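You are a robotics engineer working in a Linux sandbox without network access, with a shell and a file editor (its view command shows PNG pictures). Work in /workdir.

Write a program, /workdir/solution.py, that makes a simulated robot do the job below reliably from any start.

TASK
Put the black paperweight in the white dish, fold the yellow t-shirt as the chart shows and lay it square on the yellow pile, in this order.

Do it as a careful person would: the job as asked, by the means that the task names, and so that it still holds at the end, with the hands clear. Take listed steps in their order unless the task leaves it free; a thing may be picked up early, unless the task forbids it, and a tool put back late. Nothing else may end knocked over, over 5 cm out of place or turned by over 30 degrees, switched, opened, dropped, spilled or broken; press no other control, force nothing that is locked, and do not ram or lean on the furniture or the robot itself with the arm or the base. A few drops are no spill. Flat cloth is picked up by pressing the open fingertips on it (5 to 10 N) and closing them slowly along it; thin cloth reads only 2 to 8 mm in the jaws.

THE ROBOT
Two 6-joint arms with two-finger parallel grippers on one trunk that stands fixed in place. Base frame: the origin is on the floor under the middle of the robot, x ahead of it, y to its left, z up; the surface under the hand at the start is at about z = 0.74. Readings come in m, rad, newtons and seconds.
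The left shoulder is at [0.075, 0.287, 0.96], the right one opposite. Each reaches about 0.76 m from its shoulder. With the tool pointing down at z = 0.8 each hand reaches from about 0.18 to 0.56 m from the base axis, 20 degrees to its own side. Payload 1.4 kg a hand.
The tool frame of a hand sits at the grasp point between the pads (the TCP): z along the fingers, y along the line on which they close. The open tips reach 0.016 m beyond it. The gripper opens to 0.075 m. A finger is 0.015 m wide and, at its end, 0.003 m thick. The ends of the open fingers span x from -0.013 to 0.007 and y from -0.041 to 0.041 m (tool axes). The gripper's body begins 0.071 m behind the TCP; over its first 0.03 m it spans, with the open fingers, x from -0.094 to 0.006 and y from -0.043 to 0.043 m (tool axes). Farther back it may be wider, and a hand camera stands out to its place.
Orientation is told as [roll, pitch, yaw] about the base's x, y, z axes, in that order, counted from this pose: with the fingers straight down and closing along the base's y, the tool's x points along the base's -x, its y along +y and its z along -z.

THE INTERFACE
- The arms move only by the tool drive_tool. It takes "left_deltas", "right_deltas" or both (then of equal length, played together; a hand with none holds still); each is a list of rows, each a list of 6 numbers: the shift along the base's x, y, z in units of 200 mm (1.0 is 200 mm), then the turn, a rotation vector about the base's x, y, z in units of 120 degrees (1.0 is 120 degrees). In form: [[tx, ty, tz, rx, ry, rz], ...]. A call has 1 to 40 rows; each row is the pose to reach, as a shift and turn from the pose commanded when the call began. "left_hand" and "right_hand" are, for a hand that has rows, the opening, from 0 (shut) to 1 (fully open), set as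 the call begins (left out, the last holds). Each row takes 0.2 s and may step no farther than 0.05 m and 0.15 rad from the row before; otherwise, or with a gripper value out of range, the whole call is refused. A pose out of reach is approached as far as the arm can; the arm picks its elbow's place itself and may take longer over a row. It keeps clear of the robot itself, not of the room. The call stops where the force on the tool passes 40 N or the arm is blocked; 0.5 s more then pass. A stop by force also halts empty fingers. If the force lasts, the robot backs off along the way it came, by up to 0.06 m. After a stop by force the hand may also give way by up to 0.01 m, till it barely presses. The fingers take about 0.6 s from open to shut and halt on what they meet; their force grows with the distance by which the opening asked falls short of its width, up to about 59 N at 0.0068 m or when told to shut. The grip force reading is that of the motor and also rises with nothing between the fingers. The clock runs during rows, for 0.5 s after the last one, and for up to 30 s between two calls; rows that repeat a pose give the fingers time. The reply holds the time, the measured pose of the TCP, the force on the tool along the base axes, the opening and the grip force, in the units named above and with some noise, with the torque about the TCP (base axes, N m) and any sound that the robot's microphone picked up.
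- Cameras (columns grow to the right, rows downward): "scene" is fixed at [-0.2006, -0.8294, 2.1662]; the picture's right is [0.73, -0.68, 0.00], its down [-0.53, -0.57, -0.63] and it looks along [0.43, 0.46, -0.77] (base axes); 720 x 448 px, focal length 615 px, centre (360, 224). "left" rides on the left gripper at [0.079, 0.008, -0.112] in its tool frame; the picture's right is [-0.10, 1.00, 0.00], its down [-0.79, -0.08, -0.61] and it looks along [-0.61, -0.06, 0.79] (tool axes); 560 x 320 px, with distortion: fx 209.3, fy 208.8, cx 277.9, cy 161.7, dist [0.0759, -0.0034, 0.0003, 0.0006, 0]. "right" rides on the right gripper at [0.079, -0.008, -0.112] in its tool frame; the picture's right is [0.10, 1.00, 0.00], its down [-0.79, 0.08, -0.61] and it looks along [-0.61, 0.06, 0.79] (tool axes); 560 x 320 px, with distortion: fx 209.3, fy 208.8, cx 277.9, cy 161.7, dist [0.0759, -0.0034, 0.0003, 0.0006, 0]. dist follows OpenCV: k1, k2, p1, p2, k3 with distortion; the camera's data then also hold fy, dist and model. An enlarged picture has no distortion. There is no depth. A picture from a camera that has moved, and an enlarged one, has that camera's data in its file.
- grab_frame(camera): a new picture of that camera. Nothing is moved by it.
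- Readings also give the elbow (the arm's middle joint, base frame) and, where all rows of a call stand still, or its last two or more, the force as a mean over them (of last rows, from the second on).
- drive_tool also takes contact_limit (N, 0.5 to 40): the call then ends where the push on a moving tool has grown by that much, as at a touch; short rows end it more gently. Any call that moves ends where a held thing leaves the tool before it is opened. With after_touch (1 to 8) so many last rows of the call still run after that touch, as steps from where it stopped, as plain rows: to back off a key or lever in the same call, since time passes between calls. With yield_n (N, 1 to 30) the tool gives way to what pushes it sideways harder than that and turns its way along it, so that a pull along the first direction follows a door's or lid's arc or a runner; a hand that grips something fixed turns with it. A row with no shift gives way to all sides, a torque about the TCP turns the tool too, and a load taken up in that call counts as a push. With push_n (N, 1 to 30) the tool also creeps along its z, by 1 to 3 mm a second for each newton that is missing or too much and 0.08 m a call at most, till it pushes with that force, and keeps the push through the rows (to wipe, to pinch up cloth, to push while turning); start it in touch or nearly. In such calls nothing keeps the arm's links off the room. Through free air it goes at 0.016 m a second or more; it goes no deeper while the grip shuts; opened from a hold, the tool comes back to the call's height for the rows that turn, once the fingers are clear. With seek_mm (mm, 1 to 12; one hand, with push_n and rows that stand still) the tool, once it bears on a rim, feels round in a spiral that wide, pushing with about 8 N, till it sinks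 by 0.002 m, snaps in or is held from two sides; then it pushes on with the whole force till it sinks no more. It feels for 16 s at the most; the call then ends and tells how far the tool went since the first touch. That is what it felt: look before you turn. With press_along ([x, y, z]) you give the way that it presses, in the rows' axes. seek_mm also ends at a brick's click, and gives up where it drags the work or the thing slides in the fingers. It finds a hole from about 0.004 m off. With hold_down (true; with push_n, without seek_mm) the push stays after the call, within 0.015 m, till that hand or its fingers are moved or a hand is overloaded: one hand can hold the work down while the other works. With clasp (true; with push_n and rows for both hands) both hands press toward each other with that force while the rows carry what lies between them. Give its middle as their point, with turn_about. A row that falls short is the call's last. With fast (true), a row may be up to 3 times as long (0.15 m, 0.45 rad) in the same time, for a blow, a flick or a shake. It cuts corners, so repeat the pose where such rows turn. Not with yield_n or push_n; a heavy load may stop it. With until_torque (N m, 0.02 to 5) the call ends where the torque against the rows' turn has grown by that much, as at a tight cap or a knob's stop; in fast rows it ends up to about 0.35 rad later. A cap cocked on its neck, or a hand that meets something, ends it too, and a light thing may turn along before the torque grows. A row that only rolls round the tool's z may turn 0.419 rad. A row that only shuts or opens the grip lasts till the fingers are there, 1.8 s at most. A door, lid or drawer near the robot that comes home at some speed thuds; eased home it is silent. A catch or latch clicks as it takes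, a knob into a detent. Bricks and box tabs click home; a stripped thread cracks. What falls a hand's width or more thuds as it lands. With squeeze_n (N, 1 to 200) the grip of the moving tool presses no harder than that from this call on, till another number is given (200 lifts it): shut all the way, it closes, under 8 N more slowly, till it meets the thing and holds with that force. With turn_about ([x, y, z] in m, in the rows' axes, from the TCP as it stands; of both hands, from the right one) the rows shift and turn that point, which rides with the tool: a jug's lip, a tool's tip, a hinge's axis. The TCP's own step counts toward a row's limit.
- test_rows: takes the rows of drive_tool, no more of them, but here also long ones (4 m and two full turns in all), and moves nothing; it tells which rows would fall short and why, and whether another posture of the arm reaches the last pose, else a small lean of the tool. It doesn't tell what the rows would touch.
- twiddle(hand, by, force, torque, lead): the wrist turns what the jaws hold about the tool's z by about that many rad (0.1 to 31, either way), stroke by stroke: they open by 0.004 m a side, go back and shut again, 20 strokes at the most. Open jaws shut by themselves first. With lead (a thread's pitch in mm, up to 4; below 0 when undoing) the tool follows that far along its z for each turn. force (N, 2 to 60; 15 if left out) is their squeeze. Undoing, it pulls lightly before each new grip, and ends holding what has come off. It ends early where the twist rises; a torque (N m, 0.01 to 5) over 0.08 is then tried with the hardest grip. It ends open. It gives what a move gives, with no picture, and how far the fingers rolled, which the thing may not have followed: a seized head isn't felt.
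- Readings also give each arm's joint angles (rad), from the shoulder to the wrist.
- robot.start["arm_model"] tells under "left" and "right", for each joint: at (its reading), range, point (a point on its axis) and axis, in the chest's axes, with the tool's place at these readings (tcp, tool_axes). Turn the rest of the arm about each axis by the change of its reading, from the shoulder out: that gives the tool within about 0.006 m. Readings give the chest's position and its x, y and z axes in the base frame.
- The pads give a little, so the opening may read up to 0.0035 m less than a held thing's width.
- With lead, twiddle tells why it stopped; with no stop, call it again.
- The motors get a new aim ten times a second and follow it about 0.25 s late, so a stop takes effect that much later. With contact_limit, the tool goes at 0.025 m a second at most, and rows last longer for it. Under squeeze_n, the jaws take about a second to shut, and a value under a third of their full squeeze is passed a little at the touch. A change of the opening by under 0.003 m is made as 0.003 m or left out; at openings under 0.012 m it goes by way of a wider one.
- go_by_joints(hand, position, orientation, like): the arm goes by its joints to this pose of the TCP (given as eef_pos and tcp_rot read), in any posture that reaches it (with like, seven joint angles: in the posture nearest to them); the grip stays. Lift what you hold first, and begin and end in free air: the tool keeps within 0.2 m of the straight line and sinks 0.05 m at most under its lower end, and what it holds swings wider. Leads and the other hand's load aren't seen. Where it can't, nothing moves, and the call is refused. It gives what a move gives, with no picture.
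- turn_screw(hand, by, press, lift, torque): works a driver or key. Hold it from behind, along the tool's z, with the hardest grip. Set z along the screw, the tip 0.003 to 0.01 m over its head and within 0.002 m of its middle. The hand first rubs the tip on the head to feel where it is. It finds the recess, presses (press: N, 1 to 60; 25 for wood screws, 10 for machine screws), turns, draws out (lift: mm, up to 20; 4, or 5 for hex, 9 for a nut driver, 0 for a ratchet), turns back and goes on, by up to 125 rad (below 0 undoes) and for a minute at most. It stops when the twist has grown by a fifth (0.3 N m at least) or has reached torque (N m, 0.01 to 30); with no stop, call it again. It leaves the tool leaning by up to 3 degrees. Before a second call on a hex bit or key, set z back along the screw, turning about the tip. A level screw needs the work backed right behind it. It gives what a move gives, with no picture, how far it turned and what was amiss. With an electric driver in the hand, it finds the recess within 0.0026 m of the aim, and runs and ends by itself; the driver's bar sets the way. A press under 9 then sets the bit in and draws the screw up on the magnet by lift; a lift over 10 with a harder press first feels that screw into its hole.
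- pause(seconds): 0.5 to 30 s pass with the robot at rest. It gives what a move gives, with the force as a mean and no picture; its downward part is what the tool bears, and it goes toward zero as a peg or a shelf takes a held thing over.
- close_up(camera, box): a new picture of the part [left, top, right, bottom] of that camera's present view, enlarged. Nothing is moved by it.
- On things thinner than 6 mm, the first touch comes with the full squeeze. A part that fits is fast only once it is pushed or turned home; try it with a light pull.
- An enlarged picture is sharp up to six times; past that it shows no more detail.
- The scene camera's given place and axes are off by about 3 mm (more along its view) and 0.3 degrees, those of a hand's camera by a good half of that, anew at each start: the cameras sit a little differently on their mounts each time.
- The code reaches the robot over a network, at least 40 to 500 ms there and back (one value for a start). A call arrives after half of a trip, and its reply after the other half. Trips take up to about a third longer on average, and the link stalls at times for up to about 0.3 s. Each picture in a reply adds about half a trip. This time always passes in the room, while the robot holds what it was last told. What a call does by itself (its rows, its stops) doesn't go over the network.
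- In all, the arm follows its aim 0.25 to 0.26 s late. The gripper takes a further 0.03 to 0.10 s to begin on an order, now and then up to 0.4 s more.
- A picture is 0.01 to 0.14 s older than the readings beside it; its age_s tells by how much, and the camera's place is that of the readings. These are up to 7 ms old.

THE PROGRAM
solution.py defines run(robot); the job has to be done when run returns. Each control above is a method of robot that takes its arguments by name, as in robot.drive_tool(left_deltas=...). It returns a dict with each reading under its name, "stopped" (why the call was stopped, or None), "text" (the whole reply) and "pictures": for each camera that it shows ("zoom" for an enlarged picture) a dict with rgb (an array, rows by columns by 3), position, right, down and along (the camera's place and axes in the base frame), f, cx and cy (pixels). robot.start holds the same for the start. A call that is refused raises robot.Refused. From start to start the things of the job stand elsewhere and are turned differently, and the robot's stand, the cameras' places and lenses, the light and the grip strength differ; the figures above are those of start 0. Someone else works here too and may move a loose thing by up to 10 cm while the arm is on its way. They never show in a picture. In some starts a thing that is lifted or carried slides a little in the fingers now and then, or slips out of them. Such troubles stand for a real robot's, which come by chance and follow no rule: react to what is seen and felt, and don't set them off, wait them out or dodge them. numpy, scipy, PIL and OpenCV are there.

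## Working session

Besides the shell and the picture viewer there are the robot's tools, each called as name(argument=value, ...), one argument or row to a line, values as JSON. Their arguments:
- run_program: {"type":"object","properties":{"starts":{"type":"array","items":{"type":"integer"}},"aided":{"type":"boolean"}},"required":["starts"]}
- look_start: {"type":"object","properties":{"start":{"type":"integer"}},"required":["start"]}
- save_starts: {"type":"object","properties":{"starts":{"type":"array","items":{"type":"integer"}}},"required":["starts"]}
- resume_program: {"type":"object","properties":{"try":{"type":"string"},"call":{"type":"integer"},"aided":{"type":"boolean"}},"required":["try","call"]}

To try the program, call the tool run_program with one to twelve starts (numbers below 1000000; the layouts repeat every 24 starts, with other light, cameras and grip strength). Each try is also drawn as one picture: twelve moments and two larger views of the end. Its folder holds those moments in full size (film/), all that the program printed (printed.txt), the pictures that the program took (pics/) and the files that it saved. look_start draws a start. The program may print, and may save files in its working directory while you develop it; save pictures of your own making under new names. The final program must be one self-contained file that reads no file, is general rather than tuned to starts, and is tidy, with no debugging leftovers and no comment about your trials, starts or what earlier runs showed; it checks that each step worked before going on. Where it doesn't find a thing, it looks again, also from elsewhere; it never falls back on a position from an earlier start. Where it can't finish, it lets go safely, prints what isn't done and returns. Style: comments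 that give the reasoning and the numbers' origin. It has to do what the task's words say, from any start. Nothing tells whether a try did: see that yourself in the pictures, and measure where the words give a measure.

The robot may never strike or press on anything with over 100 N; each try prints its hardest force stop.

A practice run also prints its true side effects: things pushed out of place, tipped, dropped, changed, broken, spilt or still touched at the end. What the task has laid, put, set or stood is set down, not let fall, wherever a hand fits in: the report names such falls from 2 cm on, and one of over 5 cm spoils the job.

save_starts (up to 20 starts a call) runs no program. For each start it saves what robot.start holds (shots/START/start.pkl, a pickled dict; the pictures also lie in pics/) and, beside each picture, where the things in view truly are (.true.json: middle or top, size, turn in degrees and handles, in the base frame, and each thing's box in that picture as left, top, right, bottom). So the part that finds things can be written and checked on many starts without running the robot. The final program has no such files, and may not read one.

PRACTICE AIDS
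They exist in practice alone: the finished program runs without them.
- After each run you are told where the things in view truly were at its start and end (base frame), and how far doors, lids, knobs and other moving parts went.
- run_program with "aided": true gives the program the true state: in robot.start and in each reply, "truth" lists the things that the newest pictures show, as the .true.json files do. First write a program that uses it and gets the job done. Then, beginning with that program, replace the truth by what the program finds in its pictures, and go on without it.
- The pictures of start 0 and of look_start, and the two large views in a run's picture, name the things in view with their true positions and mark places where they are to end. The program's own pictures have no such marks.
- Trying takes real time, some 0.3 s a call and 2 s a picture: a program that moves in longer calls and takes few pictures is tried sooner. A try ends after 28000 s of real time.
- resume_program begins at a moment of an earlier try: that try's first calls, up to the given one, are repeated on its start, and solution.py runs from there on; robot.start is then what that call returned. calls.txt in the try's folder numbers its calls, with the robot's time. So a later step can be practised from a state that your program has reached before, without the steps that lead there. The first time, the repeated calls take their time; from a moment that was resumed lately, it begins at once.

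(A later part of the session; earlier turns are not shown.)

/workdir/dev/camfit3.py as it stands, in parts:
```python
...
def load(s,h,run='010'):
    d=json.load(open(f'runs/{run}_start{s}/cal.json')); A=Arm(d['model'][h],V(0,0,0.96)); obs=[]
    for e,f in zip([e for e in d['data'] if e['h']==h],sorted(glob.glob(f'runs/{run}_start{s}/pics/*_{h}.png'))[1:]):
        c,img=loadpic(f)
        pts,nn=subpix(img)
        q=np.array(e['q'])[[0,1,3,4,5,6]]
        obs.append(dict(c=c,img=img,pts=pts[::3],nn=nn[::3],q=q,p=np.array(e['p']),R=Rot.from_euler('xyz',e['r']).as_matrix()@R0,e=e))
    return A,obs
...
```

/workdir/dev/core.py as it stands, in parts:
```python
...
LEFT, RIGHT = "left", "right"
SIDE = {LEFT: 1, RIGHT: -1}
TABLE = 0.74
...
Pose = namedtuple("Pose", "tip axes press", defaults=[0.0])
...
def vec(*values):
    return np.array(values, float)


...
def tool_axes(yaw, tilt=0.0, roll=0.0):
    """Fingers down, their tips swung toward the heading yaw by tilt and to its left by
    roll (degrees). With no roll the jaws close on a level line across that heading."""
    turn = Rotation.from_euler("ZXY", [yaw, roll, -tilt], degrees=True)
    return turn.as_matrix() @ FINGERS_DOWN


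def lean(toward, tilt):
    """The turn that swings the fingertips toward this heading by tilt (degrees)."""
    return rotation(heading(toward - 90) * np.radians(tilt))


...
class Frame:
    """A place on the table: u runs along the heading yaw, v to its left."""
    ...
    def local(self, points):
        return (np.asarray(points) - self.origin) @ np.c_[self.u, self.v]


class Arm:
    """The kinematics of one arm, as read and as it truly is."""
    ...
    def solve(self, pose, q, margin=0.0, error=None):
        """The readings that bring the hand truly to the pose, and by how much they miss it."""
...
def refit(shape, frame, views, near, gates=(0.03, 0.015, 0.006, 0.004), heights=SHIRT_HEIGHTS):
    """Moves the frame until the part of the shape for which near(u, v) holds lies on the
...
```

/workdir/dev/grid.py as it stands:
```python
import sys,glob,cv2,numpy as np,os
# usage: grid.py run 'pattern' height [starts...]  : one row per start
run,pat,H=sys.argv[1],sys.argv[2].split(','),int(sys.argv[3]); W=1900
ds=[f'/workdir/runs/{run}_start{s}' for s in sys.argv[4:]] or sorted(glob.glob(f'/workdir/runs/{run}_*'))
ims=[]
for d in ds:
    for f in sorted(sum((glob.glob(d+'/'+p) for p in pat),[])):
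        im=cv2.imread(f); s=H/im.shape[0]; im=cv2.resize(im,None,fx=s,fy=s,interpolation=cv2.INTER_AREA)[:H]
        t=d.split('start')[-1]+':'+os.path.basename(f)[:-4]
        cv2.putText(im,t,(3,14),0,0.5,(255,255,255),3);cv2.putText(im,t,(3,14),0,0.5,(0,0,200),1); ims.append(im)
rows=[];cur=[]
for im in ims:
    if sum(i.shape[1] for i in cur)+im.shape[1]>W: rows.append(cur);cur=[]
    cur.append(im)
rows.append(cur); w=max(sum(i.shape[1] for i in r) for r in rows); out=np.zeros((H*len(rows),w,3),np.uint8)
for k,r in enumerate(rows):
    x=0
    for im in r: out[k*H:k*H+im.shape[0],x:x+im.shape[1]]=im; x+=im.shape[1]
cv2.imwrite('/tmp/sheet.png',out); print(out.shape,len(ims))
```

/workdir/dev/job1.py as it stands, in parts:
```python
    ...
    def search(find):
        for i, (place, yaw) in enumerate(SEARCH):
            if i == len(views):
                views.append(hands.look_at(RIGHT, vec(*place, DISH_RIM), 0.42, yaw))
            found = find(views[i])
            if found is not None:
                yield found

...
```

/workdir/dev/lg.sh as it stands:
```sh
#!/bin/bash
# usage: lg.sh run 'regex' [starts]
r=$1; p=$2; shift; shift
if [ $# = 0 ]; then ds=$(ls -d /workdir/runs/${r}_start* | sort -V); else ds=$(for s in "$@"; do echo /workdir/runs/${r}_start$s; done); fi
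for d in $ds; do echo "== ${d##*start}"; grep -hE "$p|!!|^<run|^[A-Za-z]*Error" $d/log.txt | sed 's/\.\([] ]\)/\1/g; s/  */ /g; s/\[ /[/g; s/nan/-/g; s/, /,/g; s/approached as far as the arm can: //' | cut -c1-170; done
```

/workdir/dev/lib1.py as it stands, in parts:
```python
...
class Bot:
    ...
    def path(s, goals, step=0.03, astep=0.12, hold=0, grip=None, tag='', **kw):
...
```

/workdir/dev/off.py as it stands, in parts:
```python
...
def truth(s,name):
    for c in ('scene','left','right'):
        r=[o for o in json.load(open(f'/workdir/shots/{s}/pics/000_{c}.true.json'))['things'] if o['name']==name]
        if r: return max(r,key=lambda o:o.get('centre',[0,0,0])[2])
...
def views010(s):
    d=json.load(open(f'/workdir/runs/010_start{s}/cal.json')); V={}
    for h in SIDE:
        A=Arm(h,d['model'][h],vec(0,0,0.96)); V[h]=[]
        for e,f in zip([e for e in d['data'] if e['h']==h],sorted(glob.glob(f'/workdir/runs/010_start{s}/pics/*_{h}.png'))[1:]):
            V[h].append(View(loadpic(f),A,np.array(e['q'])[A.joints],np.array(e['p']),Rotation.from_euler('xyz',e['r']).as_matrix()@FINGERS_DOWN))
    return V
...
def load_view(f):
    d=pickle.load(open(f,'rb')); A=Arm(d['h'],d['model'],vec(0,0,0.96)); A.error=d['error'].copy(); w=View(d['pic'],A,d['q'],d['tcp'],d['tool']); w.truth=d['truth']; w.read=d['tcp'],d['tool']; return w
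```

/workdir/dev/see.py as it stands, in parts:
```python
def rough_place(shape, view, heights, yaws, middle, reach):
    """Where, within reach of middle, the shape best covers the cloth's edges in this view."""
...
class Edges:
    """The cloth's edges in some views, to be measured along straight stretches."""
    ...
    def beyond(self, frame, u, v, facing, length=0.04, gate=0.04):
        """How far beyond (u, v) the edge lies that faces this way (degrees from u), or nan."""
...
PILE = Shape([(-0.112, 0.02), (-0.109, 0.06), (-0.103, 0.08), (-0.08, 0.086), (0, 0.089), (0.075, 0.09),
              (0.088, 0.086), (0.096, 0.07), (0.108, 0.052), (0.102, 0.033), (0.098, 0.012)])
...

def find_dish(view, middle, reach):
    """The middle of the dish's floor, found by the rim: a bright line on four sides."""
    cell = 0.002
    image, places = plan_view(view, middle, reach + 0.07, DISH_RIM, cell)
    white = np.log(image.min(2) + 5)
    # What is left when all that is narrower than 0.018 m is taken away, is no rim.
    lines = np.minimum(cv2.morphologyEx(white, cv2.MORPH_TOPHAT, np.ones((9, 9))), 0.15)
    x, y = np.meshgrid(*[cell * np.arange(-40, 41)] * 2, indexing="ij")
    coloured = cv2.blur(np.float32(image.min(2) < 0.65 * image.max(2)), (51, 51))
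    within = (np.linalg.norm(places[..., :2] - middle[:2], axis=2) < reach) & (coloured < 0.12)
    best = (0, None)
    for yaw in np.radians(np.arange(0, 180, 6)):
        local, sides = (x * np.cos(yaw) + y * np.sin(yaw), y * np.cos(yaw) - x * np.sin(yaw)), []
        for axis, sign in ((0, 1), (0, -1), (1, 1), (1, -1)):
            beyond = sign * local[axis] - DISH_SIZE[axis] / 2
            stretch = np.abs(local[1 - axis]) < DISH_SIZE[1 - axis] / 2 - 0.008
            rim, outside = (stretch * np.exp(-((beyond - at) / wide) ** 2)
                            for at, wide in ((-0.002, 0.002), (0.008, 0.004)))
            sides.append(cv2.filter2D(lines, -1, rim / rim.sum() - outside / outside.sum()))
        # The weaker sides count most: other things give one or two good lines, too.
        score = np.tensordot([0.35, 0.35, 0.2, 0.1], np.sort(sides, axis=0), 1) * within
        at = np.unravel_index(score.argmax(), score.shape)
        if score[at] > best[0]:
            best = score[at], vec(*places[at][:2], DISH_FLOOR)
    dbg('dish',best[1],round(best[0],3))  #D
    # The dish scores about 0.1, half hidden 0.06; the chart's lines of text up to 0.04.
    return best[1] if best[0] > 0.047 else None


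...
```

```bash
cd /workdir; python3 dev/grid.py 043 '*_pk.png,*_pile.png' 250; dev/lg.sh 043 ' T |put|carry  t=[4-9]. |^    weight' 1 9;  for s in 1 3; do grep -A7 "MARK spun" runs/043_start$s/log.txt | cut -c1-200; done
```

```text
(750, 1750, 3) 24
== 1
 weight None 0.012
 weight [0.302 -0.254 0.782] 0.0027
 T [0.3 -0.251 0.794] [0.535 -0.192 0.748] [0.318 -0.255 0.771]
 weight [0.302 -0.252 0.782] 0.0029
[27] carry t=43 w=60 r [0.535 -0.193 0.802] e=[0 -1 -2] 0d F=[-6 -3 0] o=43.9
[29] carry t=45 w=63 r [0.507 -0.202 0.799] e=[-2 0 -5] 1d F=[4 1 0] o=43.9
[33] put t=49 w=70 r [0.511 -0.201 0.761] e=[-1 1 10] 0d F=[2 1 10] o=43.9
 T [0.508 -0.199 0.764] [0.535 -0.192 0.748] [0.318 -0.255 0.771]
 weight [0.511 -0.198 0.744] 0.0024
 T [0.508 -0.199 0.764] [0.535 -0.192 0.748] [0.318 -0.255 0.771]
<run_path>.Trouble: the fold could not be pinched
== 9
 weight None 0.012
 weight [0.336 -0.317 0.782] 0.0008
 T [0.338 -0.316 0.794] [0.555 -0.308 0.748] [0.355 -0.321 0.771]
 weight [0.336 -0.316 0.782] 0.0035
[27] carry t=42 w=61 r [0.548 -0.311 0.801] e=[-3 1 -3] 1d F=[-6 0 -1] o=44.4
[29] carry t=43 w=64 r [0.523 -0.306 0.798] e=[-4 2 -6] 1d F=[4 0 -1] o=44.4
[33] put t=47 w=71 r [0.53 -0.309 0.759] e=[-2 1 8] 0d F=[1 0 7] o=44.5
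 T [0.53 -0.308 0.763] [0.554 -0.308 0.748] [0.355 -0.321 0.771]
 weight [0.53 -0.311 0.744] 0.0024
 T [0.53 -0.308 0.763] [0.554 -0.308 0.748] [0.355 -0.321 0.771]
MARK spun call 120
[122] low    t=222 w=1037 l [0.493 0.119 0.774] e=[-2  1 -2] 0d F=[0 0 1] o=46.5 | r [ 0.483 -0.016  0.75 ] e=[-11  -9 -23] 4d F=[5 3 0] o=45.2
CRASH Traceback (most recent call last):
  File "solution.py", line 1293, in run
    try: main(robot)
         ~~~~^^^^^^^
  File "solution.py", line 1290, in main
    turn_onto_pile(b,F,Q); b.verdict('laid'); b.side_cam(Q); b.pile_view(Q); b.mark('laid',Q); b.snap('laid',half=0.15)
MARK spun call 117
[118] FAR    t=237 w=1021 l [0.478 0.136 0.845] e=[-2  0 18] 1d F=[0 0 1] o=44.6 | r [0.524 0.017 0.826] e=[ 3  1 -1] 3d F=[-5 -3 -1] o=45.0
[119] low    t=239 w=1024 l [0.476 0.136 0.796] e=[-4 -1 20] 1d F=[0 1 2] o=44.6 | r [0.523 0.018 0.782] e=[2 1 6] 1d F=[-4 -2  1] o=45.0
CRASH Traceback (most recent call last):
  File "solution.py", line 1293, in run
    try: main(robot)
         ~~~~^^^^^^^
  File "solution.py", line 1290, in main
```

View /tmp/sheet.png

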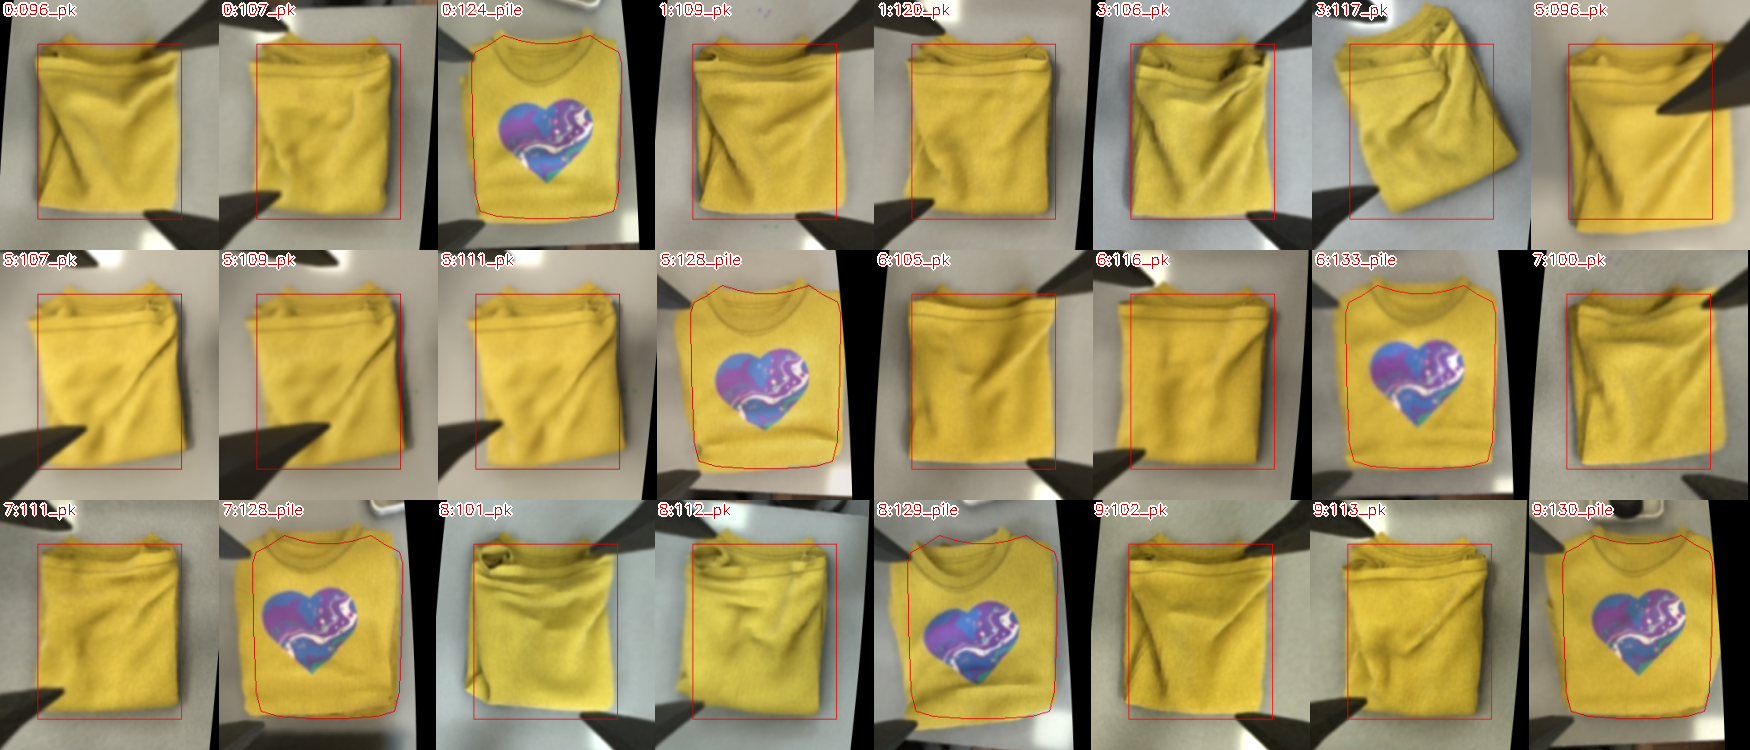

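```bash
cd /workdir; grep -E "^\[|!!|dish" runs/043_start1/log.txt | sed -n '1,5p;22,60p' | cut -c1-150; echo; grep -E "^\[|!!" runs/043_start3/log.txt | tail -12 | cut -c1-150; grep dish runs/043_start9/log.txt; tail -3 runs/043_start1/calls.txt | cut -c1-300
```

```text
    dish [ 0.532 -0.198  0.744] 0.071
    dish [ 0.534 -0.192  0.744] 0.082
[25] grip   t=39 w=53 r [ 0.303 -0.251  0.787] e=[-4 -1 -2] 1d F=[0 0 1] o=43.9
[27] carry  t=43 w=60 r [ 0.535 -0.193  0.802] e=[ 0 -1 -2] 0d F=[-6 -3  0] o=43.9
    dish [ 0.508 -0.202  0.744] 0.048
[75] more   t=122 w=510 l [0.527 0.126 0.763] e=[-1 -2  3] 0d F=[-4  2  1] o=3.0
[84] wiped  t=142 w=605 l [0.654 0.148 0.797] e=[ 3 -3  1] 1d F=[-1  0 -2] o=74.9
[91] low    t=154 w=623 l [0.236 0.196 0.771] e=[-4  3 -2] 1d F=[0 0 1] o=31.7 | r [0.245 0.048 0.77 ] e=[ 2 -4 -3] 1d F=[0 0 1] o=33.0
[93] press  t=156 w=639 l [0.241 0.194 0.743] e=[-3  4 -1] 1d F=[-1  1 14] o=31.7 | r [0.242 0.054 0.747] e=[ 0 -2  2] 1d F=[ 0  0 11] o=33.0
[95] pinch  t=159 w=663 l [0.255 0.193 0.744] e=[-6  2 -1] 2d F=[-3  0 12] o=3.6 | r [0.255 0.057 0.747] e=[-3  0  2] 1d F=[-3 -2  9] o=3.0
[96] hem    t=161 w=690 l [0.256 0.196 0.931] e=[1 0 1] 1d F=[ 0 -1 -2] o=4.0 | r [0.265 0.057 0.931] e=[1 2 1] 1d F=[-1  0 -2] o=3.3
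[97] hem    t=164 w=712 l [0.433 0.209 0.877] e=[ 0  2 -3] 0d F=[-3 -1  0] o=4.0 | r [0.439 0.066 0.88 ] e=[-3 -1  0] 0d F=[-5 -3 -2] o=3.3
[100] hem    t=166 w=731 l [0.497 0.212 0.822] e=[-1 -1 -3] 0d F=[-4 -1 -1] o=4.0 | r [0.503 0.071 0.823] e=[-3  0 -2] 1d F=[-4 -4 -1] o=3.3
[103] hem    t=168 w=752 l [0.526 0.21  0.776] e=[-2 -4  0] 1d F=[-3  0  0] o=4.0 | r [0.535 0.071 0.777] e=[-3 -2  1] 1d F=[0 2 1] o=3.3
[118] wiped  t=212 w=1018 l [0.402 0.052 0.791] e=[ 2  2 -4] 0d F=[ 0  0 -2] o=74.9
[122] low    t=222 w=1037 l [0.493 0.119 0.774] e=[-2  1 -2] 0d F=[0 0 1] o=46.5 | r [ 0.483 -0.016  0.75 ] e=[-11  -9 -23] 4d F=[5 3 0] o=45.2

[94] hem    t=175 w=731 l [0.44  0.23  0.896] e=[-1 -1 16] 1d F=[-3  0 -2] o=1.9 | r [0.435 0.075 0.879] e=[ 0  0 -1] 0d F=[-3 -3 -1] o=3.4
[97] hem    t=178 w=759 l [0.502 0.225 0.841] e=[ 0 -1 16] 0d F=[-5  0  0] o=1.9 | r [0.493 0.07  0.823] e=[-4  0 -2] 1d F=[2 1 0] o=3.4
[100] hem    t=180 w=781 l [0.534 0.222 0.794] e=[ 0 -2 18] 0d F=[-5  0  0] o=1.9 | r [0.524 0.071 0.775] e=[-4  2 -1] 1d F=[-4 -2  1] o=3.4
[101] FAR    t=182 w=793 l [0.573 0.222 0.796] e=[ 4 -2 20] 1d F=[-6  0 -1] o=24.9 | r [0.563 0.068 0.782] e=[-1  0  6] 6d F=[-4 -3  1] o=25.4
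[102] FAR    t=183 w=801 l [0.575 0.221 0.857] e=[ 6 -2 21] 1d F=[-6  1  0] o=24.9 | r [0.567 0.071 0.841] e=[3 3 5] 9d F=[3 2 1] o=25.4
[105] FAR    t=192 w=813 l [0.431 0.173 0.992] e=[ 0 -1 18] 1d F=[ 3 -1  0] o=74.6
[107] FAR    t=197 w=819 l [0.301 0.361 0.95 ] e=[ 1  1 20] 0d F=[3 1 1] o=74.6
[113] FAR    t=214 w=841 l [0.457 0.158 0.811] e=[-6  2 16] 2d F=[0 2 1] o=74.6
[115] wiped  t=228 w=1012 l [0.401 0.051 0.81 ] e=[ 1  1 15] 0d F=[-1  0 -2] o=74.6
[116] FAR    t=231 w=1014 l [0.36  0.087 0.994] e=[ 2  0 19] 0d F=[ 0  0 -1] o=74.6
[118] FAR    t=237 w=1021 l [0.478 0.136 0.845] e=[-2  0 18] 1d F=[0 0 1] o=44.6 | r [0.524 0.017 0.826] e=[ 3  1 -1] 3d F=[-5 -3 -1] o=45.0
[119] low    t=239 w=1024 l [0.476 0.136 0.796] e=[-4 -1 20] 1d F=[0 1 2] o=44.6 | r [0.523 0.018 0.782] e=[2 1 6] 1d F=[-4 -2  1] o=45.0
    dish [ 0.55  -0.312  0.744] 0.1
    dish [ 0.55  -0.312  0.744] 0.093
    dish [ 0.526 -0.308  0.744] 0.053
    dish [ 0.532 -0.308  0.744] 0.059
    dish [ 0.55  -0.312  0.744] 0.075
120 215.3 s grab_frame
121 220.8 s drive_tool
122 222.2 s drive_tool
```

```bash
cd /workdir; grep -E "^\[|!!" runs/043_start3/log.txt | sed -n '13,21p' | cut -c1-150; ls runs/043_start3/film; python3 - <<'E'
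import sys; sys.path.insert(0,'/workdir/dev')
from off import *
ims=[]
for f in ('043_start1/028','043_start9/028'):
    im=load_view(f'/workdir/runs/{f}_right.pkl').rgb; ims.append(np.clip(im*215/np.percentile(im,97),0,255).astype(np.uint8)[...,::-1])
f=sorted(glob.glob('/workdir/runs/043_start1/film/*'))[-1]; im=cv2.imread(f); ims.append(cv2.resize(im,(im.shape[1]*320//im.shape[0],320)))
cv2.imwrite('/tmp/sheet.png',np.hstack(ims))
E
```

```text
[67] over   t=122 w=453 l [0.528 0.142 0.763] e=[-1  3  2] 0d F=[ 2  0 -1] o=3.5
   !![68] right hand out of reach, approached as far as the arm can: row 17 (row 17: the arm would meet the other arm; short by 0.023 m and 0.087 rad)
[71] more   t=128 w=522 l [0.538 0.141 0.763] e=[0 2 2] 1d F=[-4  2  0] o=3.5
[80] wiped  t=149 w=625 l [0.648 0.143 0.789] e=[-2 -3 -7] 1d F=[ 0  0 -1] o=75.0
   !![87] right hand out of reach, approached as far as the arm can: row 3 (row 3: the arm would meet the robot's body; short by 0.006 m and 0.0 rad)
[88] low    t=164 w=644 l [0.24  0.231 0.79 ] e=[-2  1 17] 1d F=[1 0 2] o=32.0 | r [0.227 0.086 0.798] e=[0 0 0] 0d F=[0 0 0] o=32.0
[89] FAR    t=165 w=646 l [0.241 0.231 0.78 ] e=[-4  2 18] 1d F=[0 0 2] o=32.0 | r [0.223 0.081 0.76 ] e=[-3 -8 -3] 2d F=[0 1 2] o=32.0
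[90] press  t=167 w=657 l [0.229 0.236 0.758] e=[-15   7  14] 4d F=[-1  0  1] o=32.0 | r [0.225 0.084 0.743] e=[ 0 -5 -1] 1d F=[ 0  0 10] o=31.9
[91] FAR    t=168 w=668 l [0.241 0.235 0.759] e=[-11   6  14] 3d F=[-2 -1  0] o=14.9 | r [0.231 0.085 0.744] e=[-2 -4 -1] 1d F=[-1 -2  9] o=13.9
00_0s.png
01_18s.png
02_37s.png
03_49s.png
04_68s.png
05_90s.png
06_116s.png
07_141s.png
08_163s.png
09_182s.png
10_210s.png
11_239s.png
```

View /tmp/sheet.png

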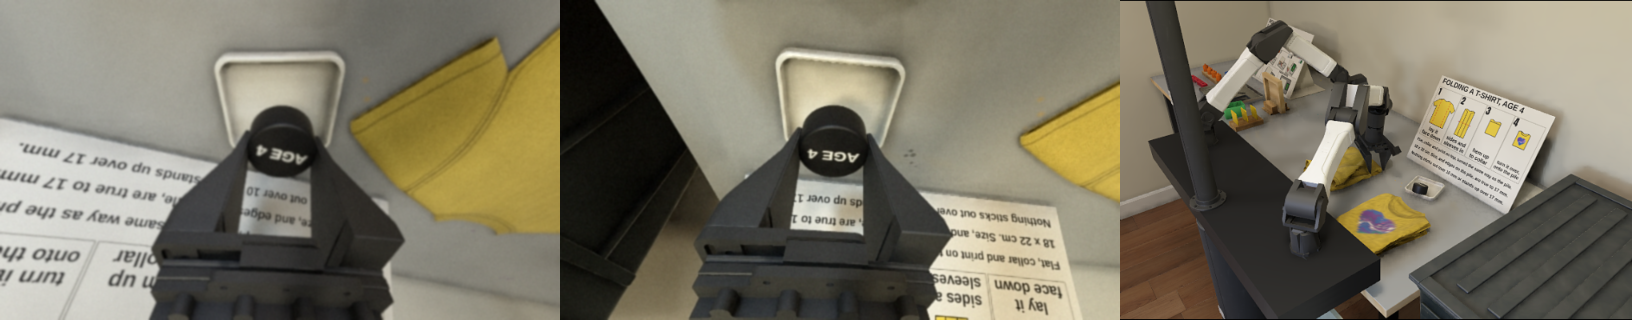

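```bash
cd /workdir; cat > /tmp/r1.py <<'E'
import sys; sys.path.insert(0,'/workdir/dev')
from off import *
st=pickle.load(open('/workdir/shots/0/start.pkl','rb'))
A={h:Arm(h,st['arm_model'][h],vec(0,0,0.96)) for h in SIDE}
piles=[(.411,-.255,0),(.314,-.274,4),(.36,-.282,0),(.355,-.321,0),(.316,-.298,0),(.31,-.32,6)]
for tilt,yaw in (7.5,78),(20,78),(20,70),(30,78),(30,70),(30,60):
  print('tilt',tilt,yaw,end=': ')
  for p in piles:
    Q=Frame(*p); out=[]
    for u,h in [(-0.055,0.055),(-0.085,0.028),(-0.105,0.028)]:
        tip=Q(u,-0.07,0.042+h); m=-np.clip((0.235-tip[0])*400,0,15)
        q,e=A[RIGHT].solve(Pose(tip,lean(0,m)@tool_axes(yaw+Q.yaw,tilt)),A[RIGHT].mid); out.append(int(abs(np.degrees(q[5]))))
    print(out,end=' ')
  q,e=A[RIGHT].solve(Pose(vec(.495,-.02,.79),tool_axes(yaw,tilt)),A[RIGHT].mid); print('elbow',q[2].round(2))
E
python3 /tmp/r1.py
cat > /tmp/r3.py <<'E'
import sys; sys.path.insert(0,'/workdir/dev')
from off import *
def dbg(*a): pass
exec(open('/workdir/dev/see.py').read())
for d in sorted(glob.glob('/workdir/runs/04[23]_start*')):
    c=json.load(open(d+'/cal.json'))
    for f in sorted(glob.glob(d+'/*_pk.png')):
        w=load_view(f.replace('_pk.png','_left.pkl')); n=int(f.split('/')[-1][:3]); key='pack' if f==sorted(glob.glob(d+'/*_pk.png'))[0] else 'spun'
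        if key not in c: continue
        F=Frame(*c[key]); y0=round(F.yaw/180)*180; H=TABLE+0.008,TABLE+0.016
        G=rough_place(PILE,w,H,range(y0-35,y0+36,5),F(0.11,0),0.1); G,sh=refit(PILE,G,[w],everywhere,(0.02,0.012,0.008),H)
        E=Edges([w],H); folds=[-0.11-E.beyond(G,-0.11,v,180) for v in (-0.055,0,0.055)]
        print(f[14:-7],key,(F.local(G(folds[1],0))*1e3).round(),round(G.yaw-F.yaw,1),round(sh,2),(np.array(folds)*1e3).round(),round(G.yaw,1))
E
python3 /tmp/r3.py
```

```text
tilt 7.5 78: [79, 79, 79] [90, 92, 92] [86, 87, 88] [95, 97, 99] [92, 94, 93] [105, 108, 108] elbow 0.6
tilt 20 78: [87, 88, 89] [102, 106, 105] [95, 98, 100] [104, 108, 110] [103, 106, 105] [116, 118, 118] elbow 1.08
tilt 20 70: [78, 79, 80] [93, 97, 97] [87, 89, 91] [96, 99, 102] [95, 98, 97] [108, 112, 111] elbow 1.13
tilt 30 78: [94, 96, 97] [112, 117, 115] [104, 107, 110] [113, 117, 118] [113, 117, 115] [118, 118, 118] elbow 1.33
tilt 30 70: [84, 86, 88] [104, 109, 107] [95, 99, 102] [104, 109, 112] [105, 109, 107] [117, 118, 118] elbow 1.4
tilt 30 60: [73, 75, 76] [92, 98, 97] [83, 87, 91] [93, 98, 102] [94, 99, 97] [107, 113, 110] elbow 1.47
042_start10/095 pack [0. 4.] -1.5 0.88 [-109. -114. -111.] -1.3
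042_start10/106 spun [ 1. -5.] 1.9 0.86 [-112. -117. -113.] 186.8
042_start2/098 pack [0. 2.] -0.4 0.83 [  nan -112. -112.] 1.7
042_start2/109 spun [0. 0.] -1.7 0.81 [-110. -115. -115.] 181.8
042_start3/096 pack [0. 6.] -4.4 0.68 [-113. -114. -109.] -0.4
042_start3/107 spun [2. 4.] -1.9 0.68 [-117. -118. -113.] 172.6
043_start0/096 pack [-0.  1.] -0.9 0.92 [-110. -111. -109.] 3.7
043_start0/107 spun [1. 5.] -1.3 0.73 [-112. -114. -110.] 175.8
043_start1/109 pack [0. 6.] -2.0 0.79 [  nan -112. -110.] 4.9
043_start1/120 spun [ 0. -2.] 1.2 0.84 [-114. -114. -110.] 180.4
043_start3/106 pack [-0.  2.] -3.3 0.69 [-108. -114. -116.] -4.3
043_start3/117 spun [17. -5.] 3.5 0.7 [-111. -112. -109.] 201.6
043_start5/096 pack [ 1. 14.] -0.5 0.5 [-107. -110. -111.] 3.9
043_start5/107 spun [ 1. -1.] 0.4 0.76 [-109. -112. -112.] 188.2
043_start5/109 spun [ 0. -2.] 0.6 0.74 [-109. -112. -112.] 188.4
043_start5/111 spun [ 2. -1.] -0.2 0.85 [-109. -113. -113.] 187.6
043_start6/105 pack [-0.  4.] -1.9 0.86 [-109. -112. -111.] 1.7
043_start6/116 spun [-0. -1.] -0.3 0.8 [-112. -115. -113.] 175.9
043_start7/100 pack [2. 7.] -1.5 0.8 [-106. -111. -111.] 4.8
043_start7/111 spun [ 0. -5.] 2.3 0.82 [-109. -112. -112.] 181.4
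043_start8/101 pack [1. 6.] -3.6 0.79 [-110. -110. -109.] -6.2
043_start8/112 spun [3. 1.] -0.3 0.91 [-112. -112. -109.] 181.3
043_start9/102 pack [1. 3.] -0.9 0.92 [-110. -113. -110.] -3.5
043_start9/113 spun [0. 1.] -0.4 0.9 [-114. -117. -114.] 175.1
```

```bash
cd /workdir; python3 - <<'E'
s=open('dev/see.py').read()
s=s.replace('''def find_dish(view, middle, reach):
    """The middle of the dish's floor, found by the rim: a bright line on four sides."""''','''def find_dish(view, middle, reach, partly_hidden=False):
    """The middle of the dish's floor, found by the rim: a bright line on four sides."""''')
s=s.replace('''        # The weaker sides count most: other things give one or two good lines, too.
        score = np.tensordot([0.35, 0.35, 0.2, 0.1], np.sort(sides, axis=0), 1) * within''','''        # The weaker sides count most: other things give one or two good lines, too.
        weights = [0, 0.45, 0.25, 0.1] if partly_hidden else [0.35, 0.35, 0.2, 0.1]
        score = np.tensordot(weights, np.sort(sides, axis=0), 1) * within''')
open('dev/see.py','w').write(s)
E
cat > /tmp/r4.py <<'E'
import sys; sys.path.insert(0,'/workdir/dev')
from off import *
L=[]
def dbg(*a): L.append(a)
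exec(open('/workdir/dev/see.py').read())
import re
for d in sorted(glob.glob('/workdir/runs/04[23]_start*')+glob.glob('/workdir/runs/03[28]_start*')):
    m=re.search(r'\[(\d+)\] carry',open(d+'/log.txt').read())
    if not m: continue
    try: w=load_view(f'{d}/{int(m[1])+1:03d}_right.pkl')
    except FileNotFoundError: continue
    c=np.array(w.truth['white dish']['centre']); find_dish(w,c,0.13,True); a=L[-1]
    print(d[14:],((a[1]-c)[:2]*1e3).round(),a[2],end=' | ')
E
python3 /tmp/r4.py
```

```text
032_start0 [-2. -6.] 0.06 | 032_start1 [ 0. -2.] 0.059 | 032_start2 [-14.  -8.] 0.061 | 032_start3 [ 0. -4.] 0.063 | 032_start30 [-18.  -6.] 0.078 | 032_start31 [ 2. -2.] 0.081 | 032_start32 [-2. -2.] 0.052 | 032_start33 [-2.  0.] 0.092 | 032_start4 [-6. -2.] 0.065 | 032_start5 [-6.  2.] 0.073 | 038_start3 [ 0. -4.] 0.067 | 038_start4 [ 6. -6.] 0.065 | 038_start5 [-8.  2.] 0.073 | 042_start0 [-2. -8.] 0.079 | 042_start10 [-14.  -2.] 0.075 | 042_start2 [-2. -2.] 0.062 | 042_start3 [ 2. -4.] 0.073 | 042_start5 [-8.  2.] 0.076 | 042_start7 [ 0. -2.] 0.083 | 042_start9 [-2.  0.] 0.093 | 043_start0 [-2. -6.] 0.073 | 043_start1 [ 0. -2.] 0.062 | 043_start3 [ 2. -4.] 0.075 | 043_start5 [-8.  4.] 0.073 | 043_start6 [-4. -2.] 0.086 | 043_start7 [ 2. -2.] 0.081 | 043_start8 [0. 0.] 0.072 | 043_start9 [-4.  0.] 0.09 | 
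```

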